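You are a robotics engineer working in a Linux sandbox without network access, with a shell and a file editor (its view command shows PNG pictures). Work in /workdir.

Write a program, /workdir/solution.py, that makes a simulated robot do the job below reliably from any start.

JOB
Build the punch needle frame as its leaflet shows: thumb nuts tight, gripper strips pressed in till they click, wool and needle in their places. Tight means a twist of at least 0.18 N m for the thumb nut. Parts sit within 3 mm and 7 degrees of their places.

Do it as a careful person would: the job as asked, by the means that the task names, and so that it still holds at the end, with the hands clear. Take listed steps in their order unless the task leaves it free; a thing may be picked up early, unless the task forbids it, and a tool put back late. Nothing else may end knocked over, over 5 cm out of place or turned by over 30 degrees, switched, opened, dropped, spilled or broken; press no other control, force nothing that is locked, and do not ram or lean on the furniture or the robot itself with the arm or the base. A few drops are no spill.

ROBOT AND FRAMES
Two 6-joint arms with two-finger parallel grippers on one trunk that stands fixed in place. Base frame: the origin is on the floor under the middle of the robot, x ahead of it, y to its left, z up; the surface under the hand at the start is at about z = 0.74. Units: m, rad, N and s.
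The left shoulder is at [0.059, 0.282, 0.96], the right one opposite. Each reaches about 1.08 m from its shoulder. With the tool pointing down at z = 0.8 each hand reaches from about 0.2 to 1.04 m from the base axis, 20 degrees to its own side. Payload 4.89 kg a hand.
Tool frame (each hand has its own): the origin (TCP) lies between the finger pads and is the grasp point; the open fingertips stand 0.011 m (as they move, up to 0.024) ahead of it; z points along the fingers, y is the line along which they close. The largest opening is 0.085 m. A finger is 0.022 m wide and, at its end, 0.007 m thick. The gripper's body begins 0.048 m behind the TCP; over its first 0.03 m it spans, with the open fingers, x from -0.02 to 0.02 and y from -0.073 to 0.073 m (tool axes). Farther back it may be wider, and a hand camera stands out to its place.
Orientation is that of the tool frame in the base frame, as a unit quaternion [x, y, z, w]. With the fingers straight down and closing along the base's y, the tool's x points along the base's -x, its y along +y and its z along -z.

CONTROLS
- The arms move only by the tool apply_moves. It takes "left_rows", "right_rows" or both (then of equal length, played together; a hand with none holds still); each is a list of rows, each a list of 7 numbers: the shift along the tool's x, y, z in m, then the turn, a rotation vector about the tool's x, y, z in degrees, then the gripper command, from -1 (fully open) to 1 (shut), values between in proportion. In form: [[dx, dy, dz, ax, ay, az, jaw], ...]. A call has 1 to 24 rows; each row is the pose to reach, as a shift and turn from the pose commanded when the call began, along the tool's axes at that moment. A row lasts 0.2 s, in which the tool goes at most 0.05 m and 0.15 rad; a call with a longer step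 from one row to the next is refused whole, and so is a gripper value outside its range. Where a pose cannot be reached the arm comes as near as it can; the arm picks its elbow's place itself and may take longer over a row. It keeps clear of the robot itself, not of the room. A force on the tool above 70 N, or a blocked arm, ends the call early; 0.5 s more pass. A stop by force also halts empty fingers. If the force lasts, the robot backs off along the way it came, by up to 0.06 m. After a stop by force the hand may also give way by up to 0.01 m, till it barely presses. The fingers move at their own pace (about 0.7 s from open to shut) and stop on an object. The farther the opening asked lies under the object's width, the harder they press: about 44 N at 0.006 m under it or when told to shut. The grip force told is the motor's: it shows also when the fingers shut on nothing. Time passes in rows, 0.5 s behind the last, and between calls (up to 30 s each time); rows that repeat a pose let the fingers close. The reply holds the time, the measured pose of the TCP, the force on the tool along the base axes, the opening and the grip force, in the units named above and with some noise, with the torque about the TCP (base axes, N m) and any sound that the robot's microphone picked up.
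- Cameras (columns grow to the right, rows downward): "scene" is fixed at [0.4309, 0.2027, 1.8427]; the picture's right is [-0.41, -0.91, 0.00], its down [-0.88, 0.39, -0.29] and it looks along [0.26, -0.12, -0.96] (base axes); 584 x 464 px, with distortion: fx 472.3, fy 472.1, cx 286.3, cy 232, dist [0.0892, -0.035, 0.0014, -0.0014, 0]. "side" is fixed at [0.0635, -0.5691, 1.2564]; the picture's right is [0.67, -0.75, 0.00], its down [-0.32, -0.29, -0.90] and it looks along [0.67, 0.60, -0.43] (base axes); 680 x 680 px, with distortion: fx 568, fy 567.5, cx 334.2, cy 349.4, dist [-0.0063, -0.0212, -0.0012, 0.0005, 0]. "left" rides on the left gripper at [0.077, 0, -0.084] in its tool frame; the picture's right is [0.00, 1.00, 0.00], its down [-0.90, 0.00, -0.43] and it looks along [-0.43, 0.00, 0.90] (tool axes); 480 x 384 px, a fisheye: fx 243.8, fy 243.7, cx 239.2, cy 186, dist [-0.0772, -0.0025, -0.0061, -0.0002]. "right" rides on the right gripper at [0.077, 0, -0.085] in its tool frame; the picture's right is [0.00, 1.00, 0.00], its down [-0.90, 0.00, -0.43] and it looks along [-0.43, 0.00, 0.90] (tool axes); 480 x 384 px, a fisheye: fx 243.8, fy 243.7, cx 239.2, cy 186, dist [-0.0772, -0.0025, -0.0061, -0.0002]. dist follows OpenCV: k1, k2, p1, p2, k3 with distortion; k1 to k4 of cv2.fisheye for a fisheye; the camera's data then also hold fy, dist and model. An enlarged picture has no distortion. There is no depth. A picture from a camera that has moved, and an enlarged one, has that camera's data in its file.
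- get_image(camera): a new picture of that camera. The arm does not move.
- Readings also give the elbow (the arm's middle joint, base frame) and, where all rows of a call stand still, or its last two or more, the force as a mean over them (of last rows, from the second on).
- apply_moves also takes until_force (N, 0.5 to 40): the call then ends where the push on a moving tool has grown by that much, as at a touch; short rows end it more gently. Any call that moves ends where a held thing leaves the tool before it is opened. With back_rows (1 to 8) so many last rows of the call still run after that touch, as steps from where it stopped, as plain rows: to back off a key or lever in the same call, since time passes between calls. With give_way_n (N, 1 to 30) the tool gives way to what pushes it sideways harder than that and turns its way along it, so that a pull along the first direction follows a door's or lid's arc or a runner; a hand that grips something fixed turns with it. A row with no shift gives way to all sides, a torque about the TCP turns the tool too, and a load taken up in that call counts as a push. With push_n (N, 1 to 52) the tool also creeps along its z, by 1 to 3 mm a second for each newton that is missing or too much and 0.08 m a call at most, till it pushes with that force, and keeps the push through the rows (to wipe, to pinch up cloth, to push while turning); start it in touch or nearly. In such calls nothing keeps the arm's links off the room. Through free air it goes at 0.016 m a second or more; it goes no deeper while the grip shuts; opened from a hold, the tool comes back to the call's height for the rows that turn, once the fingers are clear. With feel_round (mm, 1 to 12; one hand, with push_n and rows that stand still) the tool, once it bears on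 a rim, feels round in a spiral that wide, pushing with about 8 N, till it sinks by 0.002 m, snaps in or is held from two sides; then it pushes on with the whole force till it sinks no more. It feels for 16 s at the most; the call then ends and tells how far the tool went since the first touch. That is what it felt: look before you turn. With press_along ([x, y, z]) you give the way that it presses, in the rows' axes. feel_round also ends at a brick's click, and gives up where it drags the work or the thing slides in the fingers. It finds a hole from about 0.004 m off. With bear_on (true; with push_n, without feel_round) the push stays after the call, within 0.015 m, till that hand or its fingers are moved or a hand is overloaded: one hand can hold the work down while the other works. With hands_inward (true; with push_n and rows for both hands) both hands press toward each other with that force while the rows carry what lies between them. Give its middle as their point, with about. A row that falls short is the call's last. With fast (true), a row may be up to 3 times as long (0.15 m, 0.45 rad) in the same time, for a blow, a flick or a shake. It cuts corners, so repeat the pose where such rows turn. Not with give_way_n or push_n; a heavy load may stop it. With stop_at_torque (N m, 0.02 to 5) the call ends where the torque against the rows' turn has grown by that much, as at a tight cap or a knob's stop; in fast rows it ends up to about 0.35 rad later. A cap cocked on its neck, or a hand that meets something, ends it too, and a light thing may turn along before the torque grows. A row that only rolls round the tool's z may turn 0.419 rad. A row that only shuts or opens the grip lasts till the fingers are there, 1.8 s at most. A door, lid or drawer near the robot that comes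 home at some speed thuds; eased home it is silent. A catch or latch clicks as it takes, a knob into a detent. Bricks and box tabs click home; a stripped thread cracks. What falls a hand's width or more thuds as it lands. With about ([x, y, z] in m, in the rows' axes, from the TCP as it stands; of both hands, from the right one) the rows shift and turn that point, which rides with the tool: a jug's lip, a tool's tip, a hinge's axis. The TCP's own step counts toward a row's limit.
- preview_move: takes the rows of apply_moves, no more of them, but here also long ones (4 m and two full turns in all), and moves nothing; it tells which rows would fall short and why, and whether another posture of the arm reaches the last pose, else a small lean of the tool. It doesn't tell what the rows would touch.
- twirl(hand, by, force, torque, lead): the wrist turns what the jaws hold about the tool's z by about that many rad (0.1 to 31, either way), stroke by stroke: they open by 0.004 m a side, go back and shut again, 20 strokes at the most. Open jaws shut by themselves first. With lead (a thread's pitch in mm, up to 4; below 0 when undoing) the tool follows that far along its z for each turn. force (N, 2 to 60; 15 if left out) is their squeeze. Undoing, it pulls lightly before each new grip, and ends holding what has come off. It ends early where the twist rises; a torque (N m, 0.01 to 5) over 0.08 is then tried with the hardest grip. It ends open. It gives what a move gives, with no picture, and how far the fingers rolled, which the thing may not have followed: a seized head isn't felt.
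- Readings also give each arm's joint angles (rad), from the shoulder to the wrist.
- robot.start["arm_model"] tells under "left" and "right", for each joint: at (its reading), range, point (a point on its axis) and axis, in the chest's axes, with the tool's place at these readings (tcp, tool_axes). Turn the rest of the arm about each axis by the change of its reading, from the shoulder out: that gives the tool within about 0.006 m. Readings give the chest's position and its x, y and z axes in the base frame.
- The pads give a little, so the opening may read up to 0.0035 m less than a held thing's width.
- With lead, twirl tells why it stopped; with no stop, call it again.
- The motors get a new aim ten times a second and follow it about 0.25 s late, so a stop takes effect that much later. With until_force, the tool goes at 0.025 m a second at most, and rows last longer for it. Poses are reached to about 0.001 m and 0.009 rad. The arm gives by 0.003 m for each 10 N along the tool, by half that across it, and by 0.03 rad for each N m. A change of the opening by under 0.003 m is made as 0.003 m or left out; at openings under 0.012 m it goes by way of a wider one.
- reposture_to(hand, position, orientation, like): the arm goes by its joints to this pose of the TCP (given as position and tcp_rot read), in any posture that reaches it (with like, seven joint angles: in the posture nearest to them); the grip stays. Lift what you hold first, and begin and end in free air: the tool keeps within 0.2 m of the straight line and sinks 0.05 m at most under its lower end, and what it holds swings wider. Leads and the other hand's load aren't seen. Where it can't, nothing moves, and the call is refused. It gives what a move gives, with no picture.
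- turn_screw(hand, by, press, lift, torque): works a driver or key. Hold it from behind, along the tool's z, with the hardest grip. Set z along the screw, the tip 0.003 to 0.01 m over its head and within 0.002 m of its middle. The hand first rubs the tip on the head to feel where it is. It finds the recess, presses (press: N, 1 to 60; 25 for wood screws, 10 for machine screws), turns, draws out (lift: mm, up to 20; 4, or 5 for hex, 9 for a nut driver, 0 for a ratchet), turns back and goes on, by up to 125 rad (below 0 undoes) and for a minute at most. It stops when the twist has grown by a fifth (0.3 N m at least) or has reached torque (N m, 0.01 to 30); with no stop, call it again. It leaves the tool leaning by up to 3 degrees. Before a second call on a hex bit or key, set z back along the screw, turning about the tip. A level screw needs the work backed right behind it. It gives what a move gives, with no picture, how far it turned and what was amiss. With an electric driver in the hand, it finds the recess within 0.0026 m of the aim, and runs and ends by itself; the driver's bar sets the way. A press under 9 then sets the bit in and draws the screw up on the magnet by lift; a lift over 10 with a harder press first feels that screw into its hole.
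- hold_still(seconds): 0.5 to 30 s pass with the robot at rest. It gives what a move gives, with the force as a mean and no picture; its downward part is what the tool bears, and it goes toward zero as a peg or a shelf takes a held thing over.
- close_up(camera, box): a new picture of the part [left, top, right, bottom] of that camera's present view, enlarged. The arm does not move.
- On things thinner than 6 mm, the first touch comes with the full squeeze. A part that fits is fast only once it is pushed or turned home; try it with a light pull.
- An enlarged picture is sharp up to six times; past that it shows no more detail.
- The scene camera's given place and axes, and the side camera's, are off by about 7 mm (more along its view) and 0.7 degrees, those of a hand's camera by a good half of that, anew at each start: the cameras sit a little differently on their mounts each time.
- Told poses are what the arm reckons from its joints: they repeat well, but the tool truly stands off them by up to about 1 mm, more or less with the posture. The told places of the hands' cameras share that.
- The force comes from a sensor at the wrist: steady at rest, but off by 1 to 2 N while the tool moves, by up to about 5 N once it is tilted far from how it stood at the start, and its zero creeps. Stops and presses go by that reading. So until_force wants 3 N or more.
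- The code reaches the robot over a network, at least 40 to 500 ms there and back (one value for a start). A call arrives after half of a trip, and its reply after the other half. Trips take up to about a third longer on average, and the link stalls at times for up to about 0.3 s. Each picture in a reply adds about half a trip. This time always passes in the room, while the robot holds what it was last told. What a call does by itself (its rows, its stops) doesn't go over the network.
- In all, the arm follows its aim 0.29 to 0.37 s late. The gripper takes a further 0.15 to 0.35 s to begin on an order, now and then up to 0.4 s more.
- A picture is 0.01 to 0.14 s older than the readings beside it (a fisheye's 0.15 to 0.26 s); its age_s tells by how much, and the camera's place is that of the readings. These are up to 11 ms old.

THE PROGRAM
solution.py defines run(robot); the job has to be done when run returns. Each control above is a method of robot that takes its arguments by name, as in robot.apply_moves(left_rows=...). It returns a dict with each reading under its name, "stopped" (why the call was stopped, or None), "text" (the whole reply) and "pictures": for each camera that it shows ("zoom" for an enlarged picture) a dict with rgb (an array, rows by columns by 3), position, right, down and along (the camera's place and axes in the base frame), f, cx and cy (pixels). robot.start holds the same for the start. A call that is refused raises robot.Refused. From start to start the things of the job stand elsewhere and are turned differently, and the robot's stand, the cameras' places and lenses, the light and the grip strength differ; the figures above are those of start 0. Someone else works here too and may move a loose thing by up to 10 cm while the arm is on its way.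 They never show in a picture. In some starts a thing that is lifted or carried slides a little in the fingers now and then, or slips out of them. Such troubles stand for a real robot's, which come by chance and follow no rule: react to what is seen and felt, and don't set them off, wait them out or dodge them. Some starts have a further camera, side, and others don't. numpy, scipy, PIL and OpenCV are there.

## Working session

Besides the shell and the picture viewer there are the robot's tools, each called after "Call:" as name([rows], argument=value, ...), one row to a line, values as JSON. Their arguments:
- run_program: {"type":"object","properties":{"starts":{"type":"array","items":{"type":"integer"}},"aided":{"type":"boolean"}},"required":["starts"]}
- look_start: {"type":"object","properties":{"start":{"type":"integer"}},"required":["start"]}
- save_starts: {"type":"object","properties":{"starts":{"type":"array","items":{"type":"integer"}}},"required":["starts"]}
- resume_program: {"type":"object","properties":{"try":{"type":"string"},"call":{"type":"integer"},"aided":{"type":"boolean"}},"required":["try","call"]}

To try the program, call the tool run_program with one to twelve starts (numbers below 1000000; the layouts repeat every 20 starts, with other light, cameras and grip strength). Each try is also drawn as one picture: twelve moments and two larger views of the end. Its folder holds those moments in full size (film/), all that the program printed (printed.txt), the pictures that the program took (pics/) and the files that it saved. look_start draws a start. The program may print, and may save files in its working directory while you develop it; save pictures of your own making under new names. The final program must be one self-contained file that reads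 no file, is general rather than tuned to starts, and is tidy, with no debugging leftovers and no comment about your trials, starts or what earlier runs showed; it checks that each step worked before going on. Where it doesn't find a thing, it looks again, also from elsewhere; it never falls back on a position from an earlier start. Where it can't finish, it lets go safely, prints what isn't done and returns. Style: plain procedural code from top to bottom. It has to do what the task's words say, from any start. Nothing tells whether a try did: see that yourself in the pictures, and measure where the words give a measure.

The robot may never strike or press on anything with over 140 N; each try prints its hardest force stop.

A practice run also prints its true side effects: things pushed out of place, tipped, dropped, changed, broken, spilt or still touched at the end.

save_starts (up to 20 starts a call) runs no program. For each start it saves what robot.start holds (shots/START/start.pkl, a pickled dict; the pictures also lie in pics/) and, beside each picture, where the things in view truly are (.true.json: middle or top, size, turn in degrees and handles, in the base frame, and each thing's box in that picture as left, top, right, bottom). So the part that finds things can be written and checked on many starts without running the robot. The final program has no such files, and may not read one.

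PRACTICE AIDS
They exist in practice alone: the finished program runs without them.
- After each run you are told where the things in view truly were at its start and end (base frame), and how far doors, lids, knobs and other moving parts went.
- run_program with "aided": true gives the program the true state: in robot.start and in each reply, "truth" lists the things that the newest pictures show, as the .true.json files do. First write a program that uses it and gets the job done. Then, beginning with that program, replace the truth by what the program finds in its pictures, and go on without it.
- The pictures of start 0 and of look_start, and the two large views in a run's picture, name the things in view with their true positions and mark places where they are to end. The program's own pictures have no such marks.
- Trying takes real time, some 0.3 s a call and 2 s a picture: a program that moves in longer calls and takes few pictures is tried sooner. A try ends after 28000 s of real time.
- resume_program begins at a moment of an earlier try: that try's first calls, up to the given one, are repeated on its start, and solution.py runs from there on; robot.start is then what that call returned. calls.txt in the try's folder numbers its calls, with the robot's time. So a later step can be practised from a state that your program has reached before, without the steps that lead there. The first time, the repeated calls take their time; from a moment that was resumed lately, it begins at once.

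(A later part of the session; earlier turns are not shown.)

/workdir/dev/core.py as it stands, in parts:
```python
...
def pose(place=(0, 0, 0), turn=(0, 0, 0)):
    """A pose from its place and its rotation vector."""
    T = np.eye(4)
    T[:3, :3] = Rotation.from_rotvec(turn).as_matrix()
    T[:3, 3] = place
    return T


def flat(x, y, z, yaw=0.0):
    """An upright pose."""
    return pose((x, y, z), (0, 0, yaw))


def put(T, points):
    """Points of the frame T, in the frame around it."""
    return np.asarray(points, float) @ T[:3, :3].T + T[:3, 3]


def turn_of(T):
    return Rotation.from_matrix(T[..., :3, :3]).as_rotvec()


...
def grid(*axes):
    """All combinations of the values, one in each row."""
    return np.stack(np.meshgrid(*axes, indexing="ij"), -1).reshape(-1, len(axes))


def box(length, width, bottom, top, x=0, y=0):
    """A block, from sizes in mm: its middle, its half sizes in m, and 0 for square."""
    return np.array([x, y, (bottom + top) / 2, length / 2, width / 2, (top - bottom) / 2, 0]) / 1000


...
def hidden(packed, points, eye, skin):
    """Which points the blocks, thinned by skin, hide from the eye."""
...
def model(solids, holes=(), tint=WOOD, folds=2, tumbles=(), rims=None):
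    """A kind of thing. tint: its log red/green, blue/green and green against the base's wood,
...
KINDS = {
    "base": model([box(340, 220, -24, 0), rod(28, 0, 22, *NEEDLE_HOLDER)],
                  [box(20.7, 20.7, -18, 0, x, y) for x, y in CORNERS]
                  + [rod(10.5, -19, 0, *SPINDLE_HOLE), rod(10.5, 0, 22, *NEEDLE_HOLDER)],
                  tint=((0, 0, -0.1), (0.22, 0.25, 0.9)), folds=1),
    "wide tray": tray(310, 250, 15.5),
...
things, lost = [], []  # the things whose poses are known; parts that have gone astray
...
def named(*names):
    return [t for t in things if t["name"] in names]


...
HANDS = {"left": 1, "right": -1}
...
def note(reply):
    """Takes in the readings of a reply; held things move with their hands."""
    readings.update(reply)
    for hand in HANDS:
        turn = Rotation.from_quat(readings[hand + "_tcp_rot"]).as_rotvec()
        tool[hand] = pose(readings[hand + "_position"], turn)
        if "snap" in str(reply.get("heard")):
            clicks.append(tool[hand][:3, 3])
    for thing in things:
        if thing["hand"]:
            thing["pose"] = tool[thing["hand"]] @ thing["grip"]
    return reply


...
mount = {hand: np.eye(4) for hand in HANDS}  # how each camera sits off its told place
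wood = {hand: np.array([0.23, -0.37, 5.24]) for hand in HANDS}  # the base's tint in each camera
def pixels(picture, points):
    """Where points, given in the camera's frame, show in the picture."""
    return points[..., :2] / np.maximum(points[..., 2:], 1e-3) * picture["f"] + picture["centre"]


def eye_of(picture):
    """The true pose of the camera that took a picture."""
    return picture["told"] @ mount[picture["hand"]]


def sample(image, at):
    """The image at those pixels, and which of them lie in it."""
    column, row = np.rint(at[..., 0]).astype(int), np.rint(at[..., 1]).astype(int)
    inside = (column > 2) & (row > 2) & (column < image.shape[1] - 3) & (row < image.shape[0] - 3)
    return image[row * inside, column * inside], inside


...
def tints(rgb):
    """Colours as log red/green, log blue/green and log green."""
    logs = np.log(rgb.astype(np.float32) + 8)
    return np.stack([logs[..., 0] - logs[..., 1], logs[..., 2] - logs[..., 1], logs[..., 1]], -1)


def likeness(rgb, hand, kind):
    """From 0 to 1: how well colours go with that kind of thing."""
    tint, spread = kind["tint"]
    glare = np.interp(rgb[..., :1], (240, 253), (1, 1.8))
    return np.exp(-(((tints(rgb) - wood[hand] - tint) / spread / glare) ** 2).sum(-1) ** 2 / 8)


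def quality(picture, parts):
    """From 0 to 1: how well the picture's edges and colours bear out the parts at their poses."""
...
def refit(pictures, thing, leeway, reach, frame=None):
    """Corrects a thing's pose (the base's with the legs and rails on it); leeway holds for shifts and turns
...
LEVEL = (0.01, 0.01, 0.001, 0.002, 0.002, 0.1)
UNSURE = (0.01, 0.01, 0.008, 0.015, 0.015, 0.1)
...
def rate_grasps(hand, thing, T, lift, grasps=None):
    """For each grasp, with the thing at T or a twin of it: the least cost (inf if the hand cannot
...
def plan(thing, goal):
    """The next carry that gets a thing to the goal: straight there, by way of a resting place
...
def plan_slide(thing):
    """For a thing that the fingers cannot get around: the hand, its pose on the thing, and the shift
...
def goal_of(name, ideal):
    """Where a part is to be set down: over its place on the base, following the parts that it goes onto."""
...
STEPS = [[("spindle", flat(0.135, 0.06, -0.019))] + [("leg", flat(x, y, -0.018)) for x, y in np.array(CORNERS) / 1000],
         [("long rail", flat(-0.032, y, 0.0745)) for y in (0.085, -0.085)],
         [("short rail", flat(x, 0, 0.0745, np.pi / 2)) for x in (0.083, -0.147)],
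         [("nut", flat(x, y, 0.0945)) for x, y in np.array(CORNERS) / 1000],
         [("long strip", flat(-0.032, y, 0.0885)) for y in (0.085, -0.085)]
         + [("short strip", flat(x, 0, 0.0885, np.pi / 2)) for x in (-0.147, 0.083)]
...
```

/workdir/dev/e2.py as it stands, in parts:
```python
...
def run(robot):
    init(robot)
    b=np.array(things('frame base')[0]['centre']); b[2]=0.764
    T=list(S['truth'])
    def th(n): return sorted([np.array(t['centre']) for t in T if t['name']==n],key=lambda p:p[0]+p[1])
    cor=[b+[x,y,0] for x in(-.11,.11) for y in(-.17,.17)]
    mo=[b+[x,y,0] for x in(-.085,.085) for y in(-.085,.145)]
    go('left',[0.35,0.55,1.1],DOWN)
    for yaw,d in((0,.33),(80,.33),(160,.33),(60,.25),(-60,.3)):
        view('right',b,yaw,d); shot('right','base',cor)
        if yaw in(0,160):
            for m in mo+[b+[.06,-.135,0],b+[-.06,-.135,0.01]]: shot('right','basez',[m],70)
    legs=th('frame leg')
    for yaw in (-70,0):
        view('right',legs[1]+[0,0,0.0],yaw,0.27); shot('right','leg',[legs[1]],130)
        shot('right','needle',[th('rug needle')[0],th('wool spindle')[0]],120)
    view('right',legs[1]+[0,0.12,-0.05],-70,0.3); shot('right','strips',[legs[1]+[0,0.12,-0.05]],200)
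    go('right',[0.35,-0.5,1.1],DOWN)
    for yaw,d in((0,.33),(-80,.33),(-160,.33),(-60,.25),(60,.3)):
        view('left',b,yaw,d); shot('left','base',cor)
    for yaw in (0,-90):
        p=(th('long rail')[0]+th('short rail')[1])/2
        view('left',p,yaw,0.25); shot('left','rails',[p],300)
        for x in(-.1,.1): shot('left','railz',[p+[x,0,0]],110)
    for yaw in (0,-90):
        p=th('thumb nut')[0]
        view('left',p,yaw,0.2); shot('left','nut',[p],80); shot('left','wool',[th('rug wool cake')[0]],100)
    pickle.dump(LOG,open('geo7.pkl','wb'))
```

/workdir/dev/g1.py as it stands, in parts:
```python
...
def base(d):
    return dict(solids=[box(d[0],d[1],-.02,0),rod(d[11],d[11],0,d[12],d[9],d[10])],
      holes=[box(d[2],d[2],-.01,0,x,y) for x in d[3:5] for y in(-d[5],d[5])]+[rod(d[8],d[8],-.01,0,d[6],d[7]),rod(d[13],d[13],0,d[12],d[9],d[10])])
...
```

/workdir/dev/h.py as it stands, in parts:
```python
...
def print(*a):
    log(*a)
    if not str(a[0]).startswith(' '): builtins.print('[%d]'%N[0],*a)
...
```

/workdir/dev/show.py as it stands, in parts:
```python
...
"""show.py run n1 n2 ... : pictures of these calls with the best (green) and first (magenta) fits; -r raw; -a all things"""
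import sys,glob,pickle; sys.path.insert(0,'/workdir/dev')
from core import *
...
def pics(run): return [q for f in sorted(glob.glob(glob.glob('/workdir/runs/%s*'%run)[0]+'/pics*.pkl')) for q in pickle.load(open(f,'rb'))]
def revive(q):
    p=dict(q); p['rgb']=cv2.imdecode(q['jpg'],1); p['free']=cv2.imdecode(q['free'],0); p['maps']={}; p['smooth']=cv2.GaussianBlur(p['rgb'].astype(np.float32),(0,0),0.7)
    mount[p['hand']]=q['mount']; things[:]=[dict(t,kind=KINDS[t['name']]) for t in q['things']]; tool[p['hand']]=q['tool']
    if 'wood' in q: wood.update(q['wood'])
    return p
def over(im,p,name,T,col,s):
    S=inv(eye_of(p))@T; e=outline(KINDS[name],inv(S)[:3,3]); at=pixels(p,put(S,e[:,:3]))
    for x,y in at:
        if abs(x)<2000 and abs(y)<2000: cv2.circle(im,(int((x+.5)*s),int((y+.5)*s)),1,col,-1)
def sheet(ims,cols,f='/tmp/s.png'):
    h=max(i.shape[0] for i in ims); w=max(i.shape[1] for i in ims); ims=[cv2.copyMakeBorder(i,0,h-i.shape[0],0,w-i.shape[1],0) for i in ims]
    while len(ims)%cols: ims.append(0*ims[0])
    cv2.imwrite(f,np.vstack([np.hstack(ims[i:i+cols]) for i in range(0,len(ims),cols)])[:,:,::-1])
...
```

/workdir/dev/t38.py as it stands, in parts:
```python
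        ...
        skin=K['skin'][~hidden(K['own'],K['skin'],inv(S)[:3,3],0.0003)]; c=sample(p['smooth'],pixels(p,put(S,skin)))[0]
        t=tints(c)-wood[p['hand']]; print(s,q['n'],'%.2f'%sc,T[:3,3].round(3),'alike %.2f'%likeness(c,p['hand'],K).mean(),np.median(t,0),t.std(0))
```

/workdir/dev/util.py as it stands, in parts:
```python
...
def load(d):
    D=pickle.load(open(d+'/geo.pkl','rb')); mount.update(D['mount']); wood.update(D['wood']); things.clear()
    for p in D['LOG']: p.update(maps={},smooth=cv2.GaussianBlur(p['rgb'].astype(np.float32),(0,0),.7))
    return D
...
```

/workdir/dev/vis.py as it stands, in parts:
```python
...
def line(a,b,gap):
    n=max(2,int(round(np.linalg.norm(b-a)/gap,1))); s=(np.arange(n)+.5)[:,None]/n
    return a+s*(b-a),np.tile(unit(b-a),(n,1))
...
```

View /tmp/s.png

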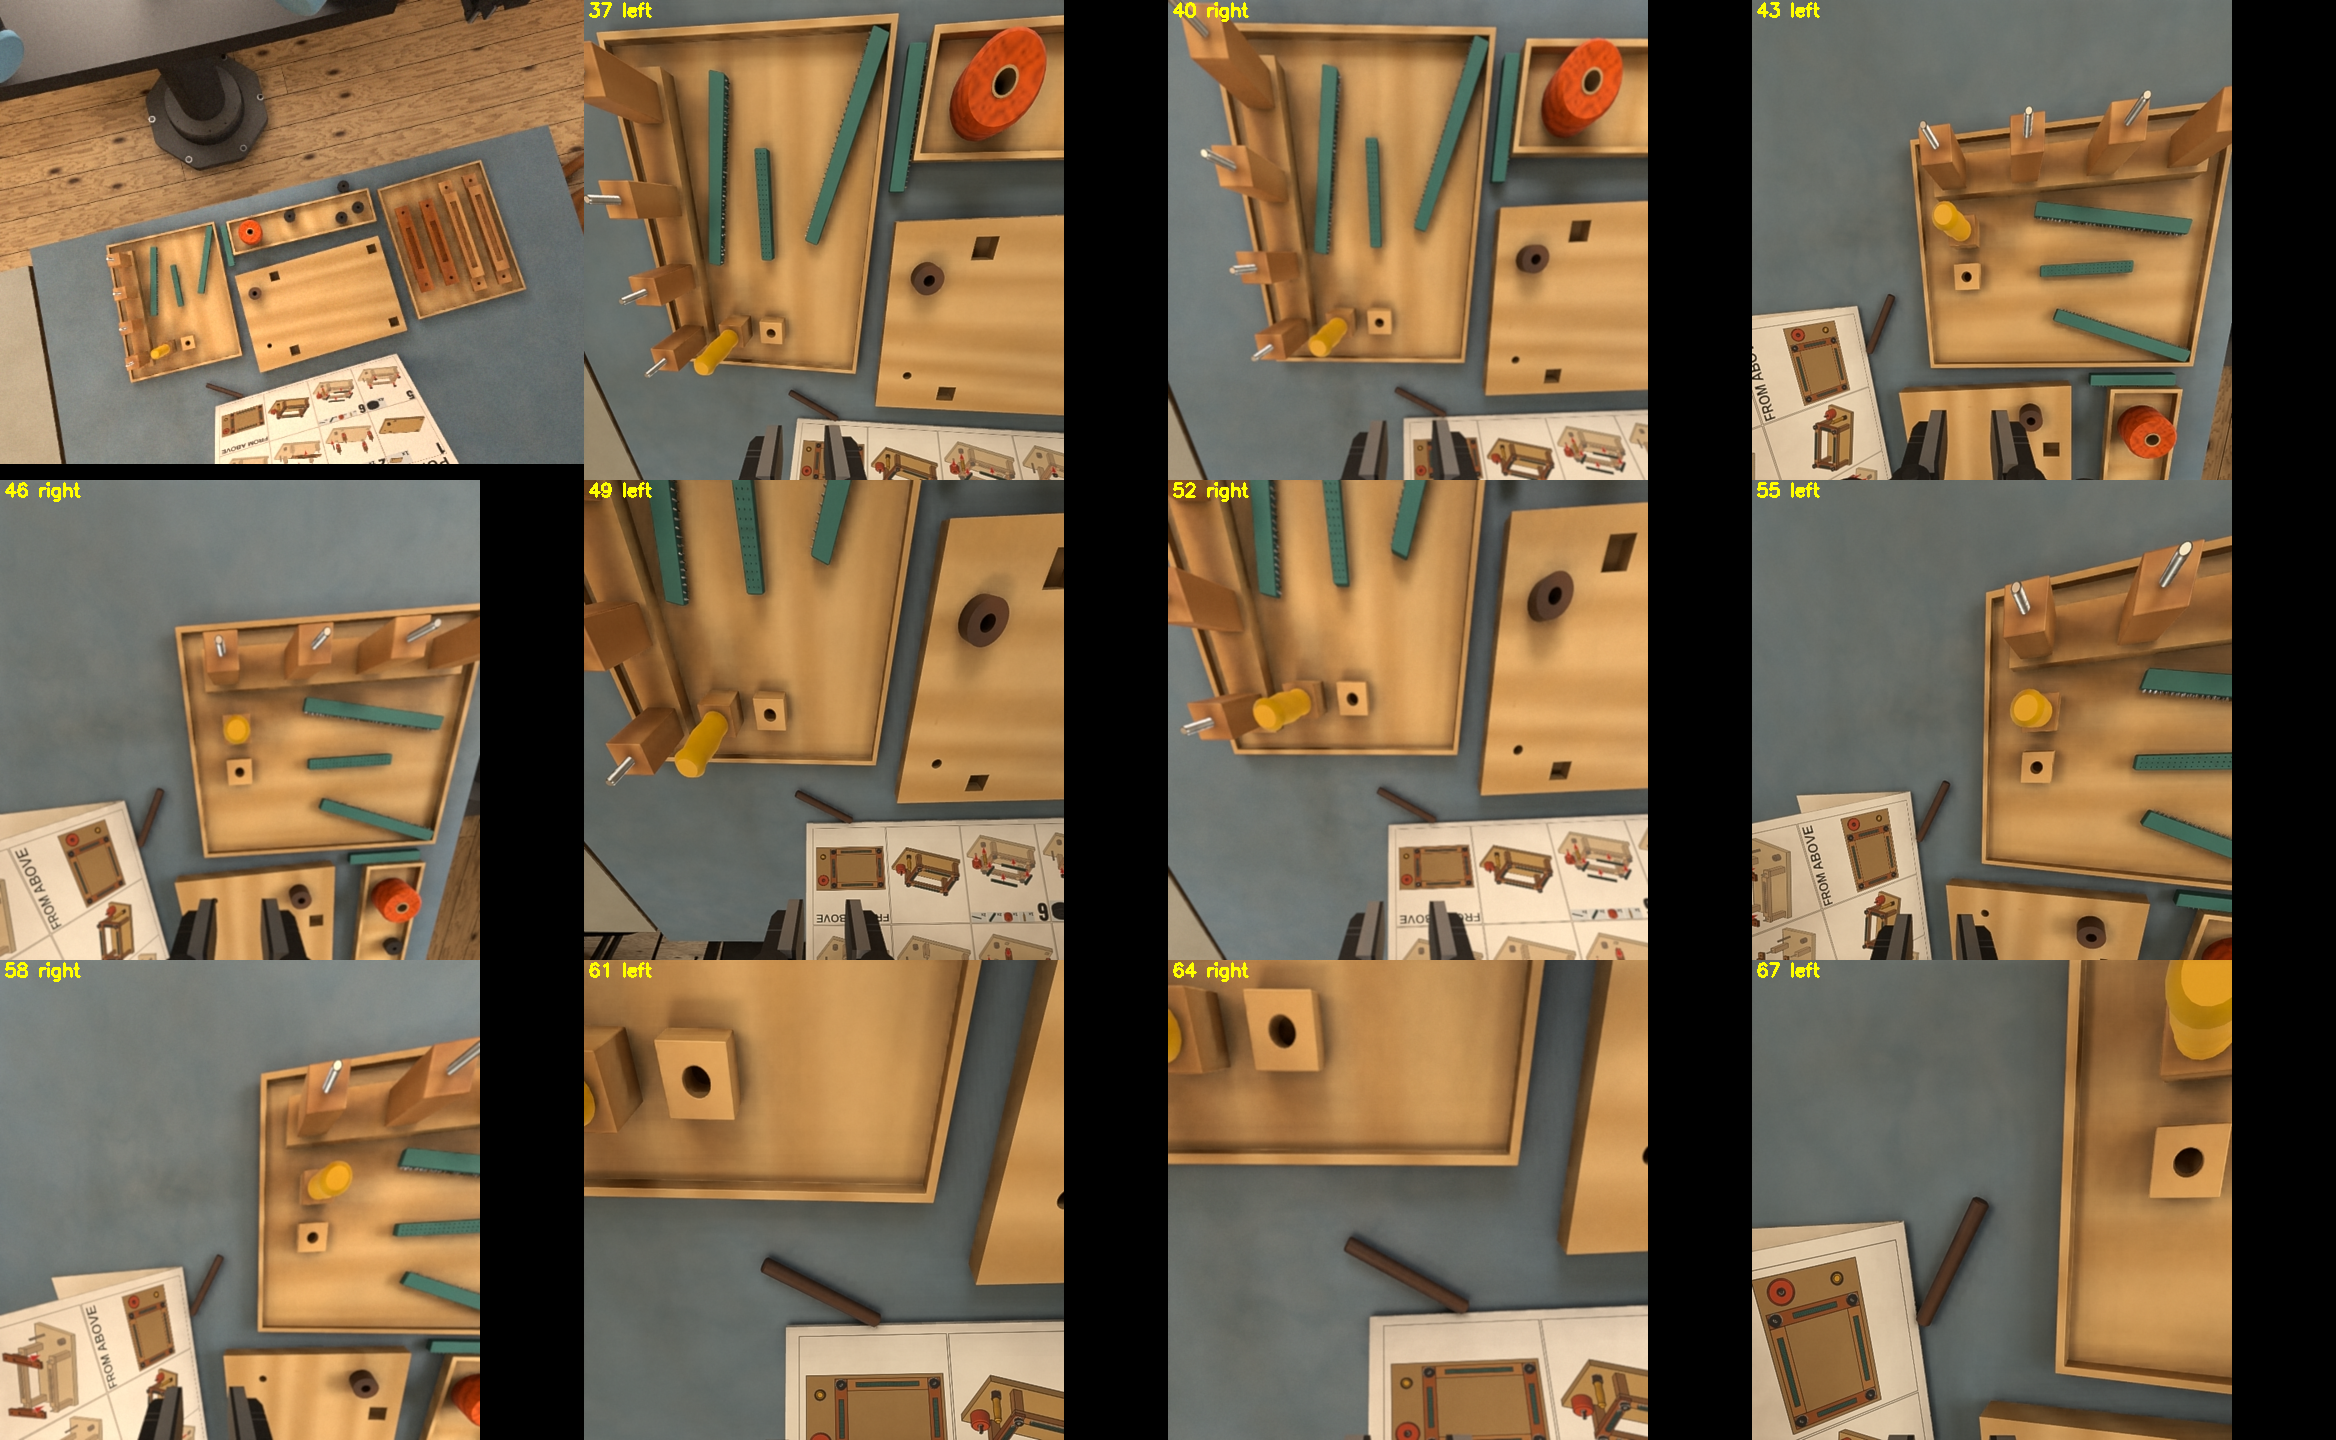

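```bash
cd /workdir; cat > dev/t50.py <<'E'
import sys,time; sys.path.insert(0,'/workdir/dev')
from show import *
P=pics('031_start132'); k=KINDS['spindle']
a=np.radians(149)
for q in P:
    p=revive(q)
    best=None
    for ang in np.radians([59,149,-31+90,121,31]):
        T=flat(.939,-.048,.745,ang)@pose(turn=(0,np.pi/2,0))@pose((0,0,-.0425))
        th=dict(name='spindle',kind=k,pose=T); s=refit([p],th,LEVEL,0.004)
        if best is None or s>best[0]: best=(s,th,ang)
    s,th,ang=best
    S=inv(eye_of(p))@th['pose']; skin=k['skin'][~hidden(k['own'],k['skin'],inv(S)[:3,3],0.0003)]
    c=sample(p['smooth'],pixels(p,put(S,skin)))[0]
    print(q['n'],q['hand'],'%.2f'%s,round(np.degrees(ang)),np.median(c,0),np.round(np.median(tints(c),0)-wood[p['hand']],2),'like %.2f'%likeness(c,p['hand'],k).mean())
print(k['tint'])
for hand in HANDS: print(hand,rate_grasps(hand,th,th['pose'],0.05)[0].min())
things.append(dict(th,hand=None,seat=None,trouble=0)); th=things[-1]
print(plan(th,goal_of('spindle',STEPS[0][0][1])))
print(plan_slide(th))
E
python3 dev/t50.py
```

```text
37 left 0.65 59 [71.97156  54.988808 43.00468 ] [-0.09  0.32 -0.9 ] like 0.20
40 right 0.60 59 [74.084564 56.77595  45.768257] [-0.08  0.33 -0.86] like 0.15
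43 left 0.62 59 [68.98795  52.16609  39.097267] [-0.04  0.29 -0.95] like 0.30
46 right 0.52 59 [69.74168  55.063576 44.29853 ] [-0.08  0.33 -0.89] like 0.18
49 left 0.68 59 [64.78917  48.511013 38.776108] [-0.08  0.32 -1.01] like 0.25
52 right 0.62 59 [75.89099 57.828   45.54438] [-0.07  0.31 -0.84] like 0.18
55 left 0.63 59 [65.63657  50.00209  37.462482] [-0.05  0.29 -0.99] like 0.28
58 right 0.50 59 [74.59036  58.832043 46.208878] [-0.06  0.33 -0.83] like 0.15
61 left 0.59 59 [69.245094 49.462124 35.766117] [-0.07  0.33 -0.99] like 0.29
64 right 0.74 59 [69.66017  50.948517 39.675503] [ 0.    0.28 -0.95] like 0.31
67 left 0.67 59 [61.295162 46.390648 34.990097] [-0.    0.28 -1.05] like 0.38
70 right 0.61 59 [68.399    53.108463 41.03102 ] [-0.01  0.29 -0.92] like 0.32
[[ 0.08  0.02 -0.95]
 [ 0.1   0.16  0.55]]
left inf
right 0.2896641106546036
{'cost': np.float64(2.094374739920138), 'hand': 'right', 'twin': array([[-7.14123669e-07,  8.58873835e-01,  5.12187207e-01,
         9.16626014e-01],
       [-1.19743018e-06, -5.12187207e-01,  8.58873835e-01,
        -8.48037000e-02],
       [ 1.00000000e+00,  3.37137235e-11,  1.39420646e-06,
         7.44994133e-01],
       [ 0.00000000e+00,  0.00000000e+00,  0.00000000e+00,
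         1.00000000e+00]]), 'opening': np.float64(0.022), 'grasp': array([[-2.58819045e-01, -3.16961915e-17, -9.65925826e-01,
         2.53363969e-02],
       [ 1.22464680e-16, -1.00000000e+00,  0.00000000e+00,
         0.00000000e+00],
       [-9.65925826e-01, -1.18291797e-16,  2.58819045e-01,
         7.21113291e-03],
       [ 0.00000000e+00,  0.00000000e+00,  0.00000000e+00,
         1.00000000e+00]]), 'width': np.float64(0.01), 'second': (array([[ 9.65925826e-01,  1.18291797e-16, -2.58819045e-01,
         3.16540045e-03],
       [ 1.22464680e-16, -1.00000000e+00,  0.00000000e+00,
         0.00000000e+00],
       [-2.58819045e-01, -3.16961915e-17, -9.65925826e-01,
         8.18134353e-02],
       [ 0.00000000e+00,  0.00000000e+00,  0.00000000e+00,
         1.00000000e+00]]), np.float64(0.01)), 'goal': array([[ 3.97314524e-02,  9.99210394e-01,  1.20859571e-06,
         8.66397393e-01],
       [-9.99210394e-01,  3.97314524e-02,  6.28810600e-06,
         7.37851253e-02],
       [ 6.23512161e-06, -1.45747698e-06,  1.00000000e+00,
         7.45399765e-01],
       [ 0.00000000e+00,  0.00000000e+00,  0.00000000e+00,
         1.00000000e+00]]), 'depth': 0.019}
None
```

```bash
cd /workdir; python3 - <<'E'
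import json,cv2,numpy as np
d=json.load(open('shots/12/pics/000_scene.true.json')); print(str(d)[:600])
L=d if isinstance(d,list) else d.get('things')
print({t['name'] for t in L})
# leaflet corners from the scene pictures
for s in range(20):
    c=json.load(open(f'shots/{s}/pics/000_scene.json')); L=json.load(open(f'shots/{s}/pics/000_scene.true.json')); L=L if isinstance(L,list) else L['things']
    b=[t for t in L if t['name']=='frame base']
    if not b: continue
    b=b[0]; m=np.array(b['middle']); a=np.radians(b.get('turn',b.get('turned',0)) or 0)
    im=cv2.imread(f'shots/{s}/pics/000_scene.png')[:,:,::-1].astype(np.float32)
    R=np.array([c['right'],c['down'],c['along']]); K=np.array([[c['f'],0,c['cx']],[0,c['fy'],c['cy']],[0,0,1]])
    xs,ys=np.meshgrid(np.arange(-.4,.4,.002),np.arange(-.15,.35,.002))
    P=np.stack([m[0]+xs*np.cos(a)-ys*np.sin(a),m[1]+xs*np.sin(a)+ys*np.cos(a),0*xs+.745],-1).reshape(-1,3)
    uv=cv2.projectPoints((P-c['position'])@R.T,np.zeros(3),np.zeros(3),K,np.array(c['dist']))[0].reshape(*xs.shape,2).astype(np.float32)
    o=cv2.remap(im,uv,None,cv2.INTER_LINEAR)[::-1].copy()
    for x in(-.24,.24): cv2.line(o,(int((x+.4)/.002),0),(int((x+.4)/.002),125),(255,0,0),1)
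    cv2.line(o,(0,int((.35-.16)/.002)),(400,int((.35-.16)/.002)),(255,0,0),1)
    cv2.putText(o,str(s),(4,240),0,.6,(255,255,0),2)
    globals().setdefault('O',[]).append(o)
while len(O)%4: O.append(0*O[0])
cv2.imwrite('/tmp/s.png',np.vstack([np.hstack(O[i:i+4]) for i in range(0,len(O),4)])[:,:,::-1])
E
```

```text
{'time_s': 0.0, 'things': [{'name': 'frame base', 'centre': [0.801, 0.206, 0.763], 'size': [0.34, 0.22, 0.046], 'yaw': -88.0, 'tilt': 0, 'foot_top_z': [0.74, 0.786], 'box': [180, 153, 321, 253]}, {'name': 'frame leg', 'centre': [0.607, -0.198, 0.813], 'size': [0.026, 0.026, 0.126], 'yaw': -91.0, 'tilt': 0, 'foot_top_z': [0.75, 0.876]}, {'name': 'frame leg', 'centre': [0.679, -0.199, 0.813], 'size': [0.026, 0.026, 0.126], 'yaw': -91.0, 'tilt': 0, 'foot_top_z': [0.75, 0.876], 'box': [407, 218, 428, 229]}, {'name': 'frame leg', 'centre': [0.751, -0.2, 0.813], 'size': [0.026, 0.026, 0.126], 'yaw':
{'rug needle', 'long rail', 'frame leg', 'thumb nut', 'wool spindle', 'frame base', 'short rail', 'rug wool cake'}Traceback (most recent call last):
  File "<stdin>", line 10, in <module>
KeyError: 'middle'
```

View /tmp/s.png

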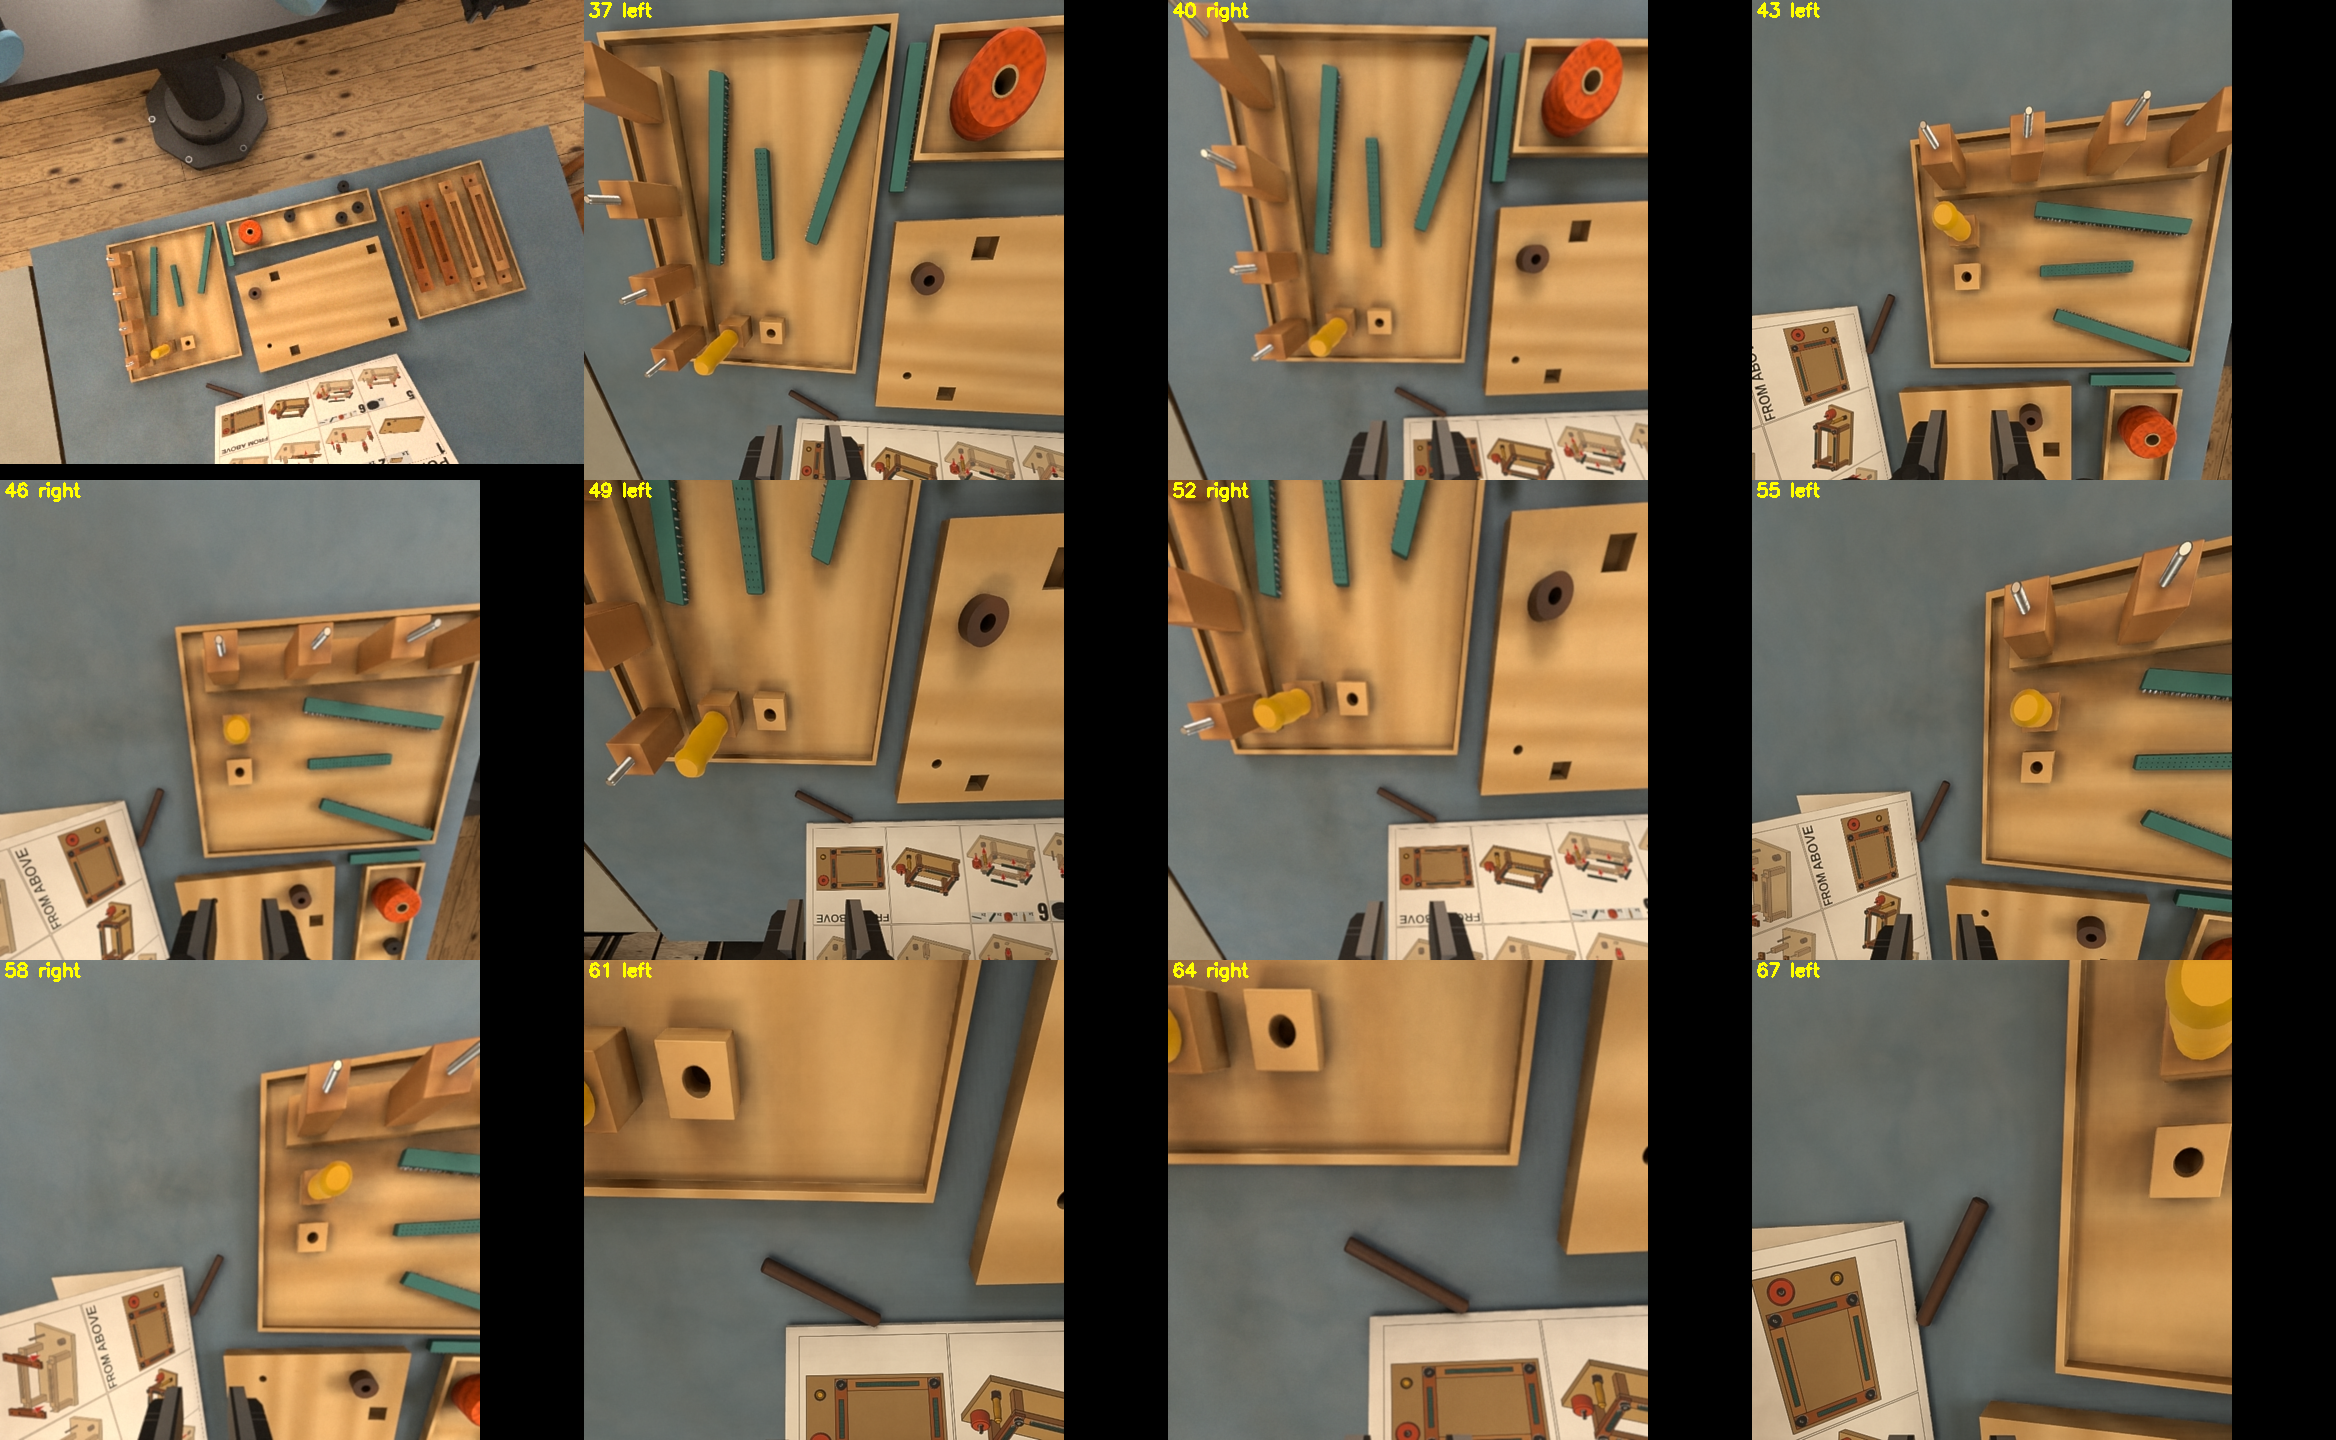

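```bash
cd /workdir; python3 - <<'E'
import json,cv2,numpy as np
O=[]
for s in range(20):
    c=json.load(open(f'shots/{s}/pics/000_scene.json')); L=json.load(open(f'shots/{s}/pics/000_scene.true.json'))['things']
    b=[t for t in L if t['name']=='frame base']
    if not b: continue
    b=b[0]; m=np.array(b['centre']); a=np.radians(b['yaw'])
    im=cv2.imread(f'shots/{s}/pics/000_scene.png')[:,:,::-1].astype(np.float32)
    R=np.array([c['right'],c['down'],c['along']]); K=np.array([[c['f'],0,c['cx']],[0,c['fy'],c['cy']],[0,0,1]])
    xs,ys=np.meshgrid(np.arange(-.4,.4,.002),np.arange(-.15,.35,.002))
    P=np.stack([m[0]+xs*np.cos(a)-ys*np.sin(a),m[1]+xs*np.sin(a)+ys*np.cos(a),0*xs+.745],-1).reshape(-1,3)
    uv=cv2.projectPoints((P-c['position'])@R.T,np.zeros(3),np.zeros(3),K,np.array(c['dist']))[0].reshape(*xs.shape,2).astype(np.float32)
    o=cv2.remap(im,uv,None,cv2.INTER_LINEAR)[::-1].copy()
    for x in(-.24,.24): cv2.line(o,(int((x+.4)/.002),0),(int((x+.4)/.002),125),(255,0,0),1)
    cv2.line(o,(0,int((.35-.16)/.002)),(400,int((.35-.16)/.002)),(255,0,0),1)
    cv2.putText(o,str(s),(4,240),0,.6,(255,255,0),2); O.append(o)
while len(O)%4: O.append(0*O[0])
cv2.imwrite('/tmp/s.png',np.vstack([np.hstack(O[i:i+4]) for i in range(0,len(O),4)])[:,:,::-1])
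E
```

```text
[ WARN:0@1.654] global loadsave.cpp:1063 imwrite_ Unsupported depth image for selected encoder is fallbacked to CV_8U.
```

View /tmp/s.png

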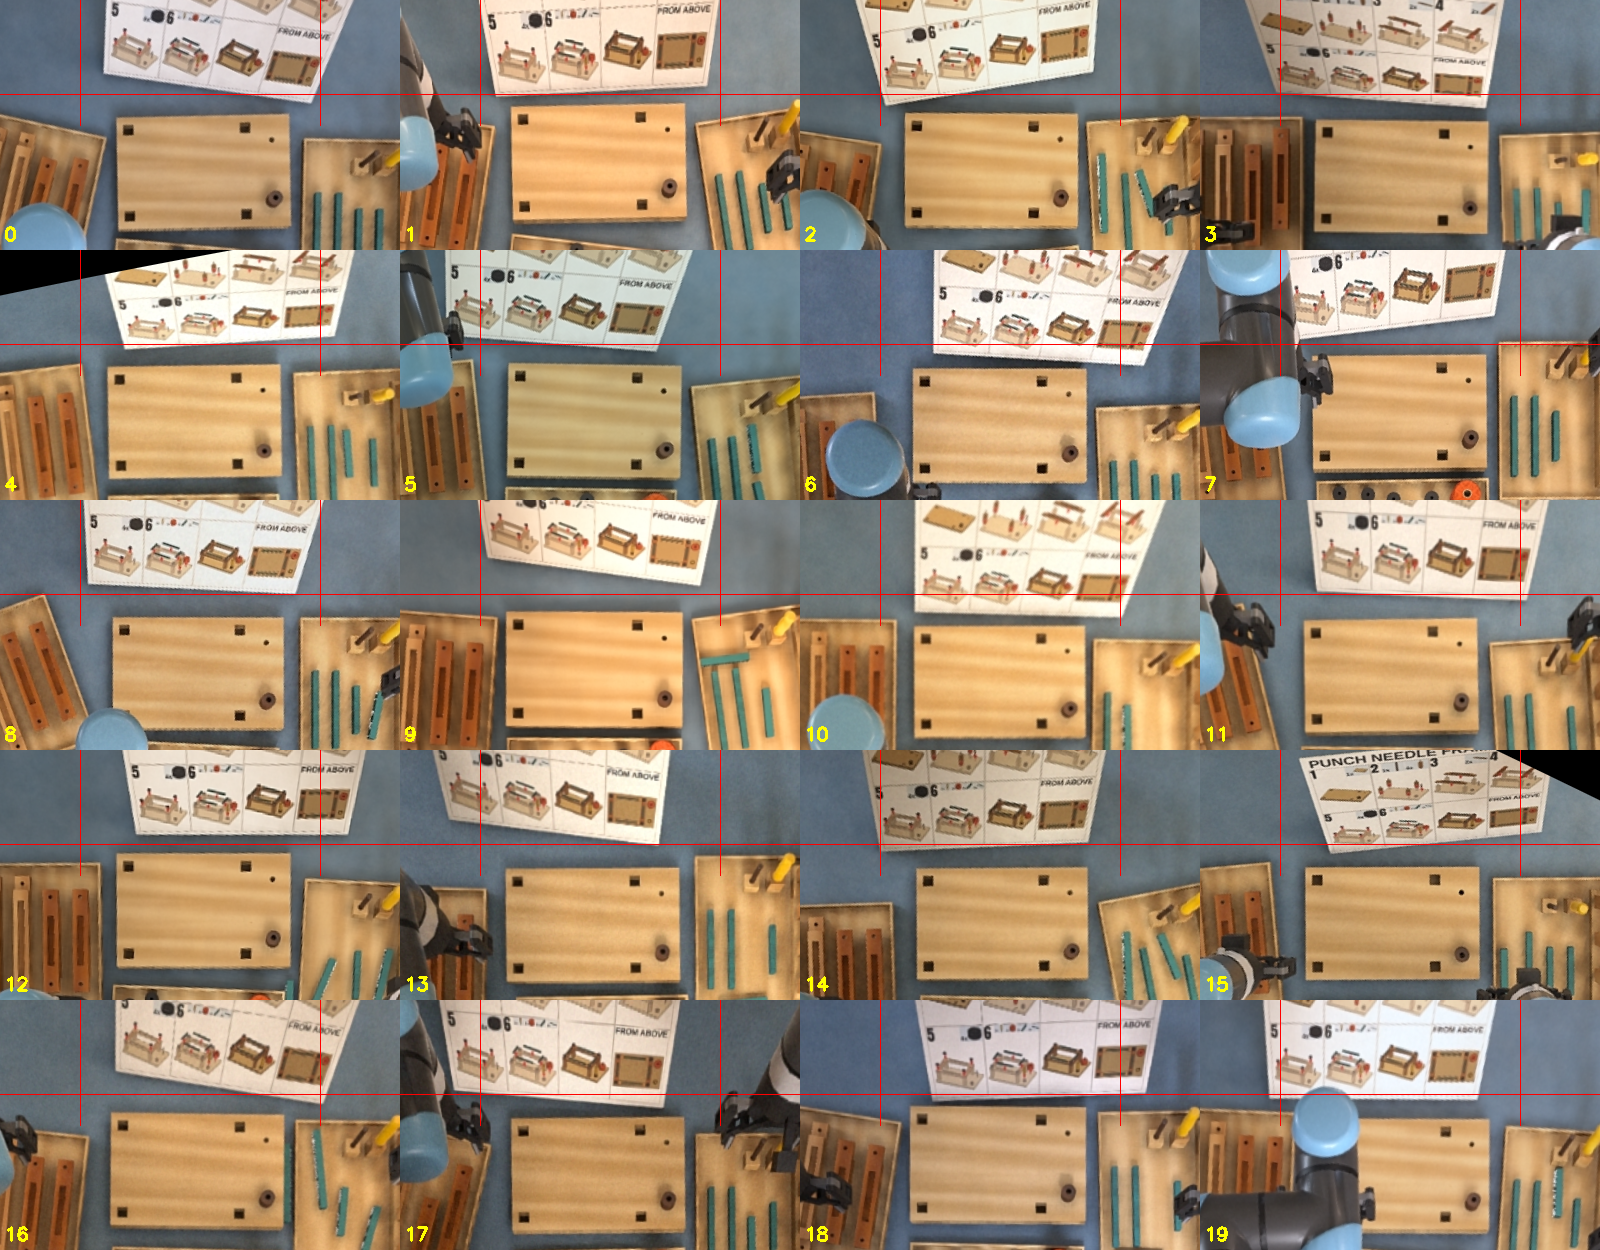

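```bash
cd /workdir; grep -h "fell short" runs/029*/log.txt | head; grep -hE "push_n': (22|36|50)" runs/029*/log.txt | sed -E "s/.*push_n': ([0-9]+).*/\1/" | sort | uniq -c; grep -hE -A1 "push_n': (36|50)" runs/029*/log.txt | cut -c1-170 | head -30; grep -h "Setback:" runs/029*/log.txt | sed -E 's/^\[[0-9]+\] //' | sort | uniq -c | sort -rn
```

```text
     41 22
     15 36
[791]      . apply_moves right {'push_n': 36} p [703.1  36.9 892. ] F [-9.0, -7.4, 35.9] M [-0.17, 0.21, 0.02] w 0.0 g 35  heard: snap
[792]      . apply_moves right {} p [703.3  36.9 892.2] F [-4.3, -4.6, 16.2] M [-0.1, 0.03, 0.02] w 0.0 g 34  
--
[898]      . apply_moves left {'push_n': 36} p [793.6 -70.4 892.6] F [-6.0, 2.9, 35.9] M [0.19, 0.18, 0.03] w 0.0 g 35  heard: snap
[899]      . apply_moves left {} p [793.7 -70.4 892.8] F [-2.5, 0.8, 17.8] M [0.16, 0.04, 0.03] w 0.0 g 35  
--
[758]      . apply_moves left {'push_n': 36} p [772.2 194.5 892.1] F [-7.6, 2.2, 35.6] M [-0.02, 0.11, 0.02] w 0.0 g 34  heard: snap
[759]      . apply_moves left {} p [772.2 194.5 892.3] F [1.2, 1.0, 16.2] M [-0.04, -0.08, 0.03] w 0.0 g 34  
--
[691]      . apply_moves right {'push_n': 36} p [671.7 194.4 892.4] F [-4.7, -4.6, 35.6] M [-0.05, 0.06, 0.05] w 0.0 g 24  heard: snap
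[692]      . apply_moves right {} p [671.8 194.4 892.6] F [-2.1, -2.7, 18.2] M [0.05, 0.01, 0.05] w 0.0 g 24  
--
[744]      . apply_moves left {'push_n': 36} p [702.2 159.7 892.6] F [-7.7, 2.3, 37.4] M [0.15, 0.47, 0.02] w 0.0 g 24  heard: snap
[745]      . apply_moves left {} p [702.2 159.7 892.9] F [-2.6, 0.6, 15.8] M [0.12, 0.28, 0.03] w 0.0 g 24  
--
[702]      . apply_moves right {'push_n': 36} p [544.5 139.3 892.2] F [-7.4, -6.2, 37.3] M [-0.23, 0.1, 0.07] w 0.0 g 28  heard: snap
[703]      . apply_moves right {} p [544.5 139.3 892.5] F [-1.0, 0.4, 13.1] M [-0.08, -0.03, 0.06] w 0.0 g 28  
--
[749]      . apply_moves left {'push_n': 36} p [630.1 255.3 892.5] F [-7.6, 0.7, 36.8] M [0.16, 0.31, 0.05] w 0.0 g 28  heard: snap
[750]      . apply_moves left {} p [630.2 255.3 892.8] F [-2.0, -0.3, 12.8] M [0.13, 0.14, 0.04] w 0.0 g 28  
--
[681]      . apply_moves left {'push_n': 36} p [852.1 194.9 893.5] F [-6.3, 0.3, 36.8] M [0.03, 0.13, 0.01] w 0.0 g 27  heard: snap
[682]      . apply_moves left {} p [852.2 194.9 893.7] F [-2.0, -0.2, 17.7] M [-0.05, 0.06, 0.01] w 0.0 g 27  
--
[753]      . apply_moves left {'push_n': 36} p [761.8 310.  893. ] F [-8.2, 1.0, 36.2] M [-0.03, 0.39, 0.0] w 0.0 g 27  heard: snap
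[754]      . apply_moves left {} p [761.8 310.  893.3] F [-3.6, 0.5, 14.4] M [-0.02, 0.16, 0.0] w 0.0 g 27  
--
[793]      . apply_moves right {'push_n': 36} p [768.8  79.7 892.6] F [-6.5, -4.6, 36.2] M [-0.07, 0.28, 0.0] w 0.0 g 26  heard: snap
[794]      . apply_moves right {} p [768.9  79.8 892.8] F [-2.5, -2.1, 17.8] M [0.01, 0.15, 0.01] w 0.0 g 27  
--
      7 Setback: there is no way to take the spindle.
      2 Setback: the right hand has no clear way.
      2 Setback: the fingers met something on their way to the nut.
      2 Setback: the base did not show where it was.
      1 Setback: zero-size array to reduction operation maximum which has no identity.
      1 Setback: the spindle has slipped out.
      1 Setback: the short strip has slipped out.
      1 Setback: the short rail has slipped out.
      1 Setback: the long strip has slipped out.
      1 Setback: the long rail has slipped out.
      1 Setback: the fingers missed the long rail.
```

```bash
cd /workdir; cat > dev/t51.py <<'E'
import sys,time; sys.path.insert(0,'/workdir/dev')
from show import *
P=pics('031_start132'); ps=[revive(q) for q in P]; base=named('base')[0]
K=model([box(420,1,0,297)],tint=((0,0,0),(9,9,9)))
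def step(picture,T):
    rows=[grid(np.linspace(-0.11,0.11,40),side*np.array([0.001,0.002,0.003]),[0]) for side in(-1,1)]
    (mat,a),(paper,b)=(sample(picture['smooth'],pixels(picture,put(inv(eye_of(picture))@T@pose((.15,0,0)),r))) for r in rows)
    return np.median(paper-mat)
for p in ps[4:8]:
    mount[p['hand']]=p['mount']
    G=grid(np.arange(0.13,0.24,0.002),np.arange(-0.2,0.2,0.01)); s=[step(p,base['pose']@flat(0,y,-0.024,yaw)) for y,yaw in G]; print(G[np.argmax(s)],max(s))
y,yaw=G[np.argmax(s)]
best=[]
for x in np.arange(0.05,0.1,0.004):
  for lean in np.arange(0.3,0.65,0.03):
    th=dict(name='l',kind=K,pose=base['pose']@flat(0,y,-0.024,yaw)@pose((x,0,0),(-lean,0,0)))
    best.append((np.mean([quality(p,[th]) for p in ps]),x,lean,th))
best.sort(key=lambda e:-e[0]); print([b[:3] for b in best[:4]])
th=best[0][3]; print(refit(ps,th,UNSURE,0.003),(inv(base['pose'])@th['pose'])[:3,3],turn_of(inv(base['pose'])@th['pose']))
KINDS['l']=K; ims=[]
for p in ps[3:9]:
    im=p['rgb'].copy(); over(im,p,'l',th['pose'],(0,255,0),1); ims.append(im)
sheet(ims,3)
E
python3 dev/t51.py
```

```text
[ 0.16 -0.01] 79.326454
[1.56000000e-01 1.66533454e-16] 91.86655
[ 0.16 -0.01] 95.408005
[1.56000000e-01 1.66533454e-16] 94.17021
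[(np.float64(0.4839533604137824), np.float64(0.06600000000000002), np.float64(0.5699999999999997)), (np.float64(0.47146996195337687), np.float64(0.06600000000000002), np.float64(0.5399999999999998)), (np.float64(0.4465278382778582), np.float64(0.06600000000000002), np.float64(0.4799999999999998)), (np.float64(0.44634243621229347), np.float64(0.06600000000000002), np.float64(0.44999999999999984))]
0.49547214264815337 [ 0.06609026  0.15353411 -0.01662249] [-0.57082822  0.00325365  0.00242939]
```

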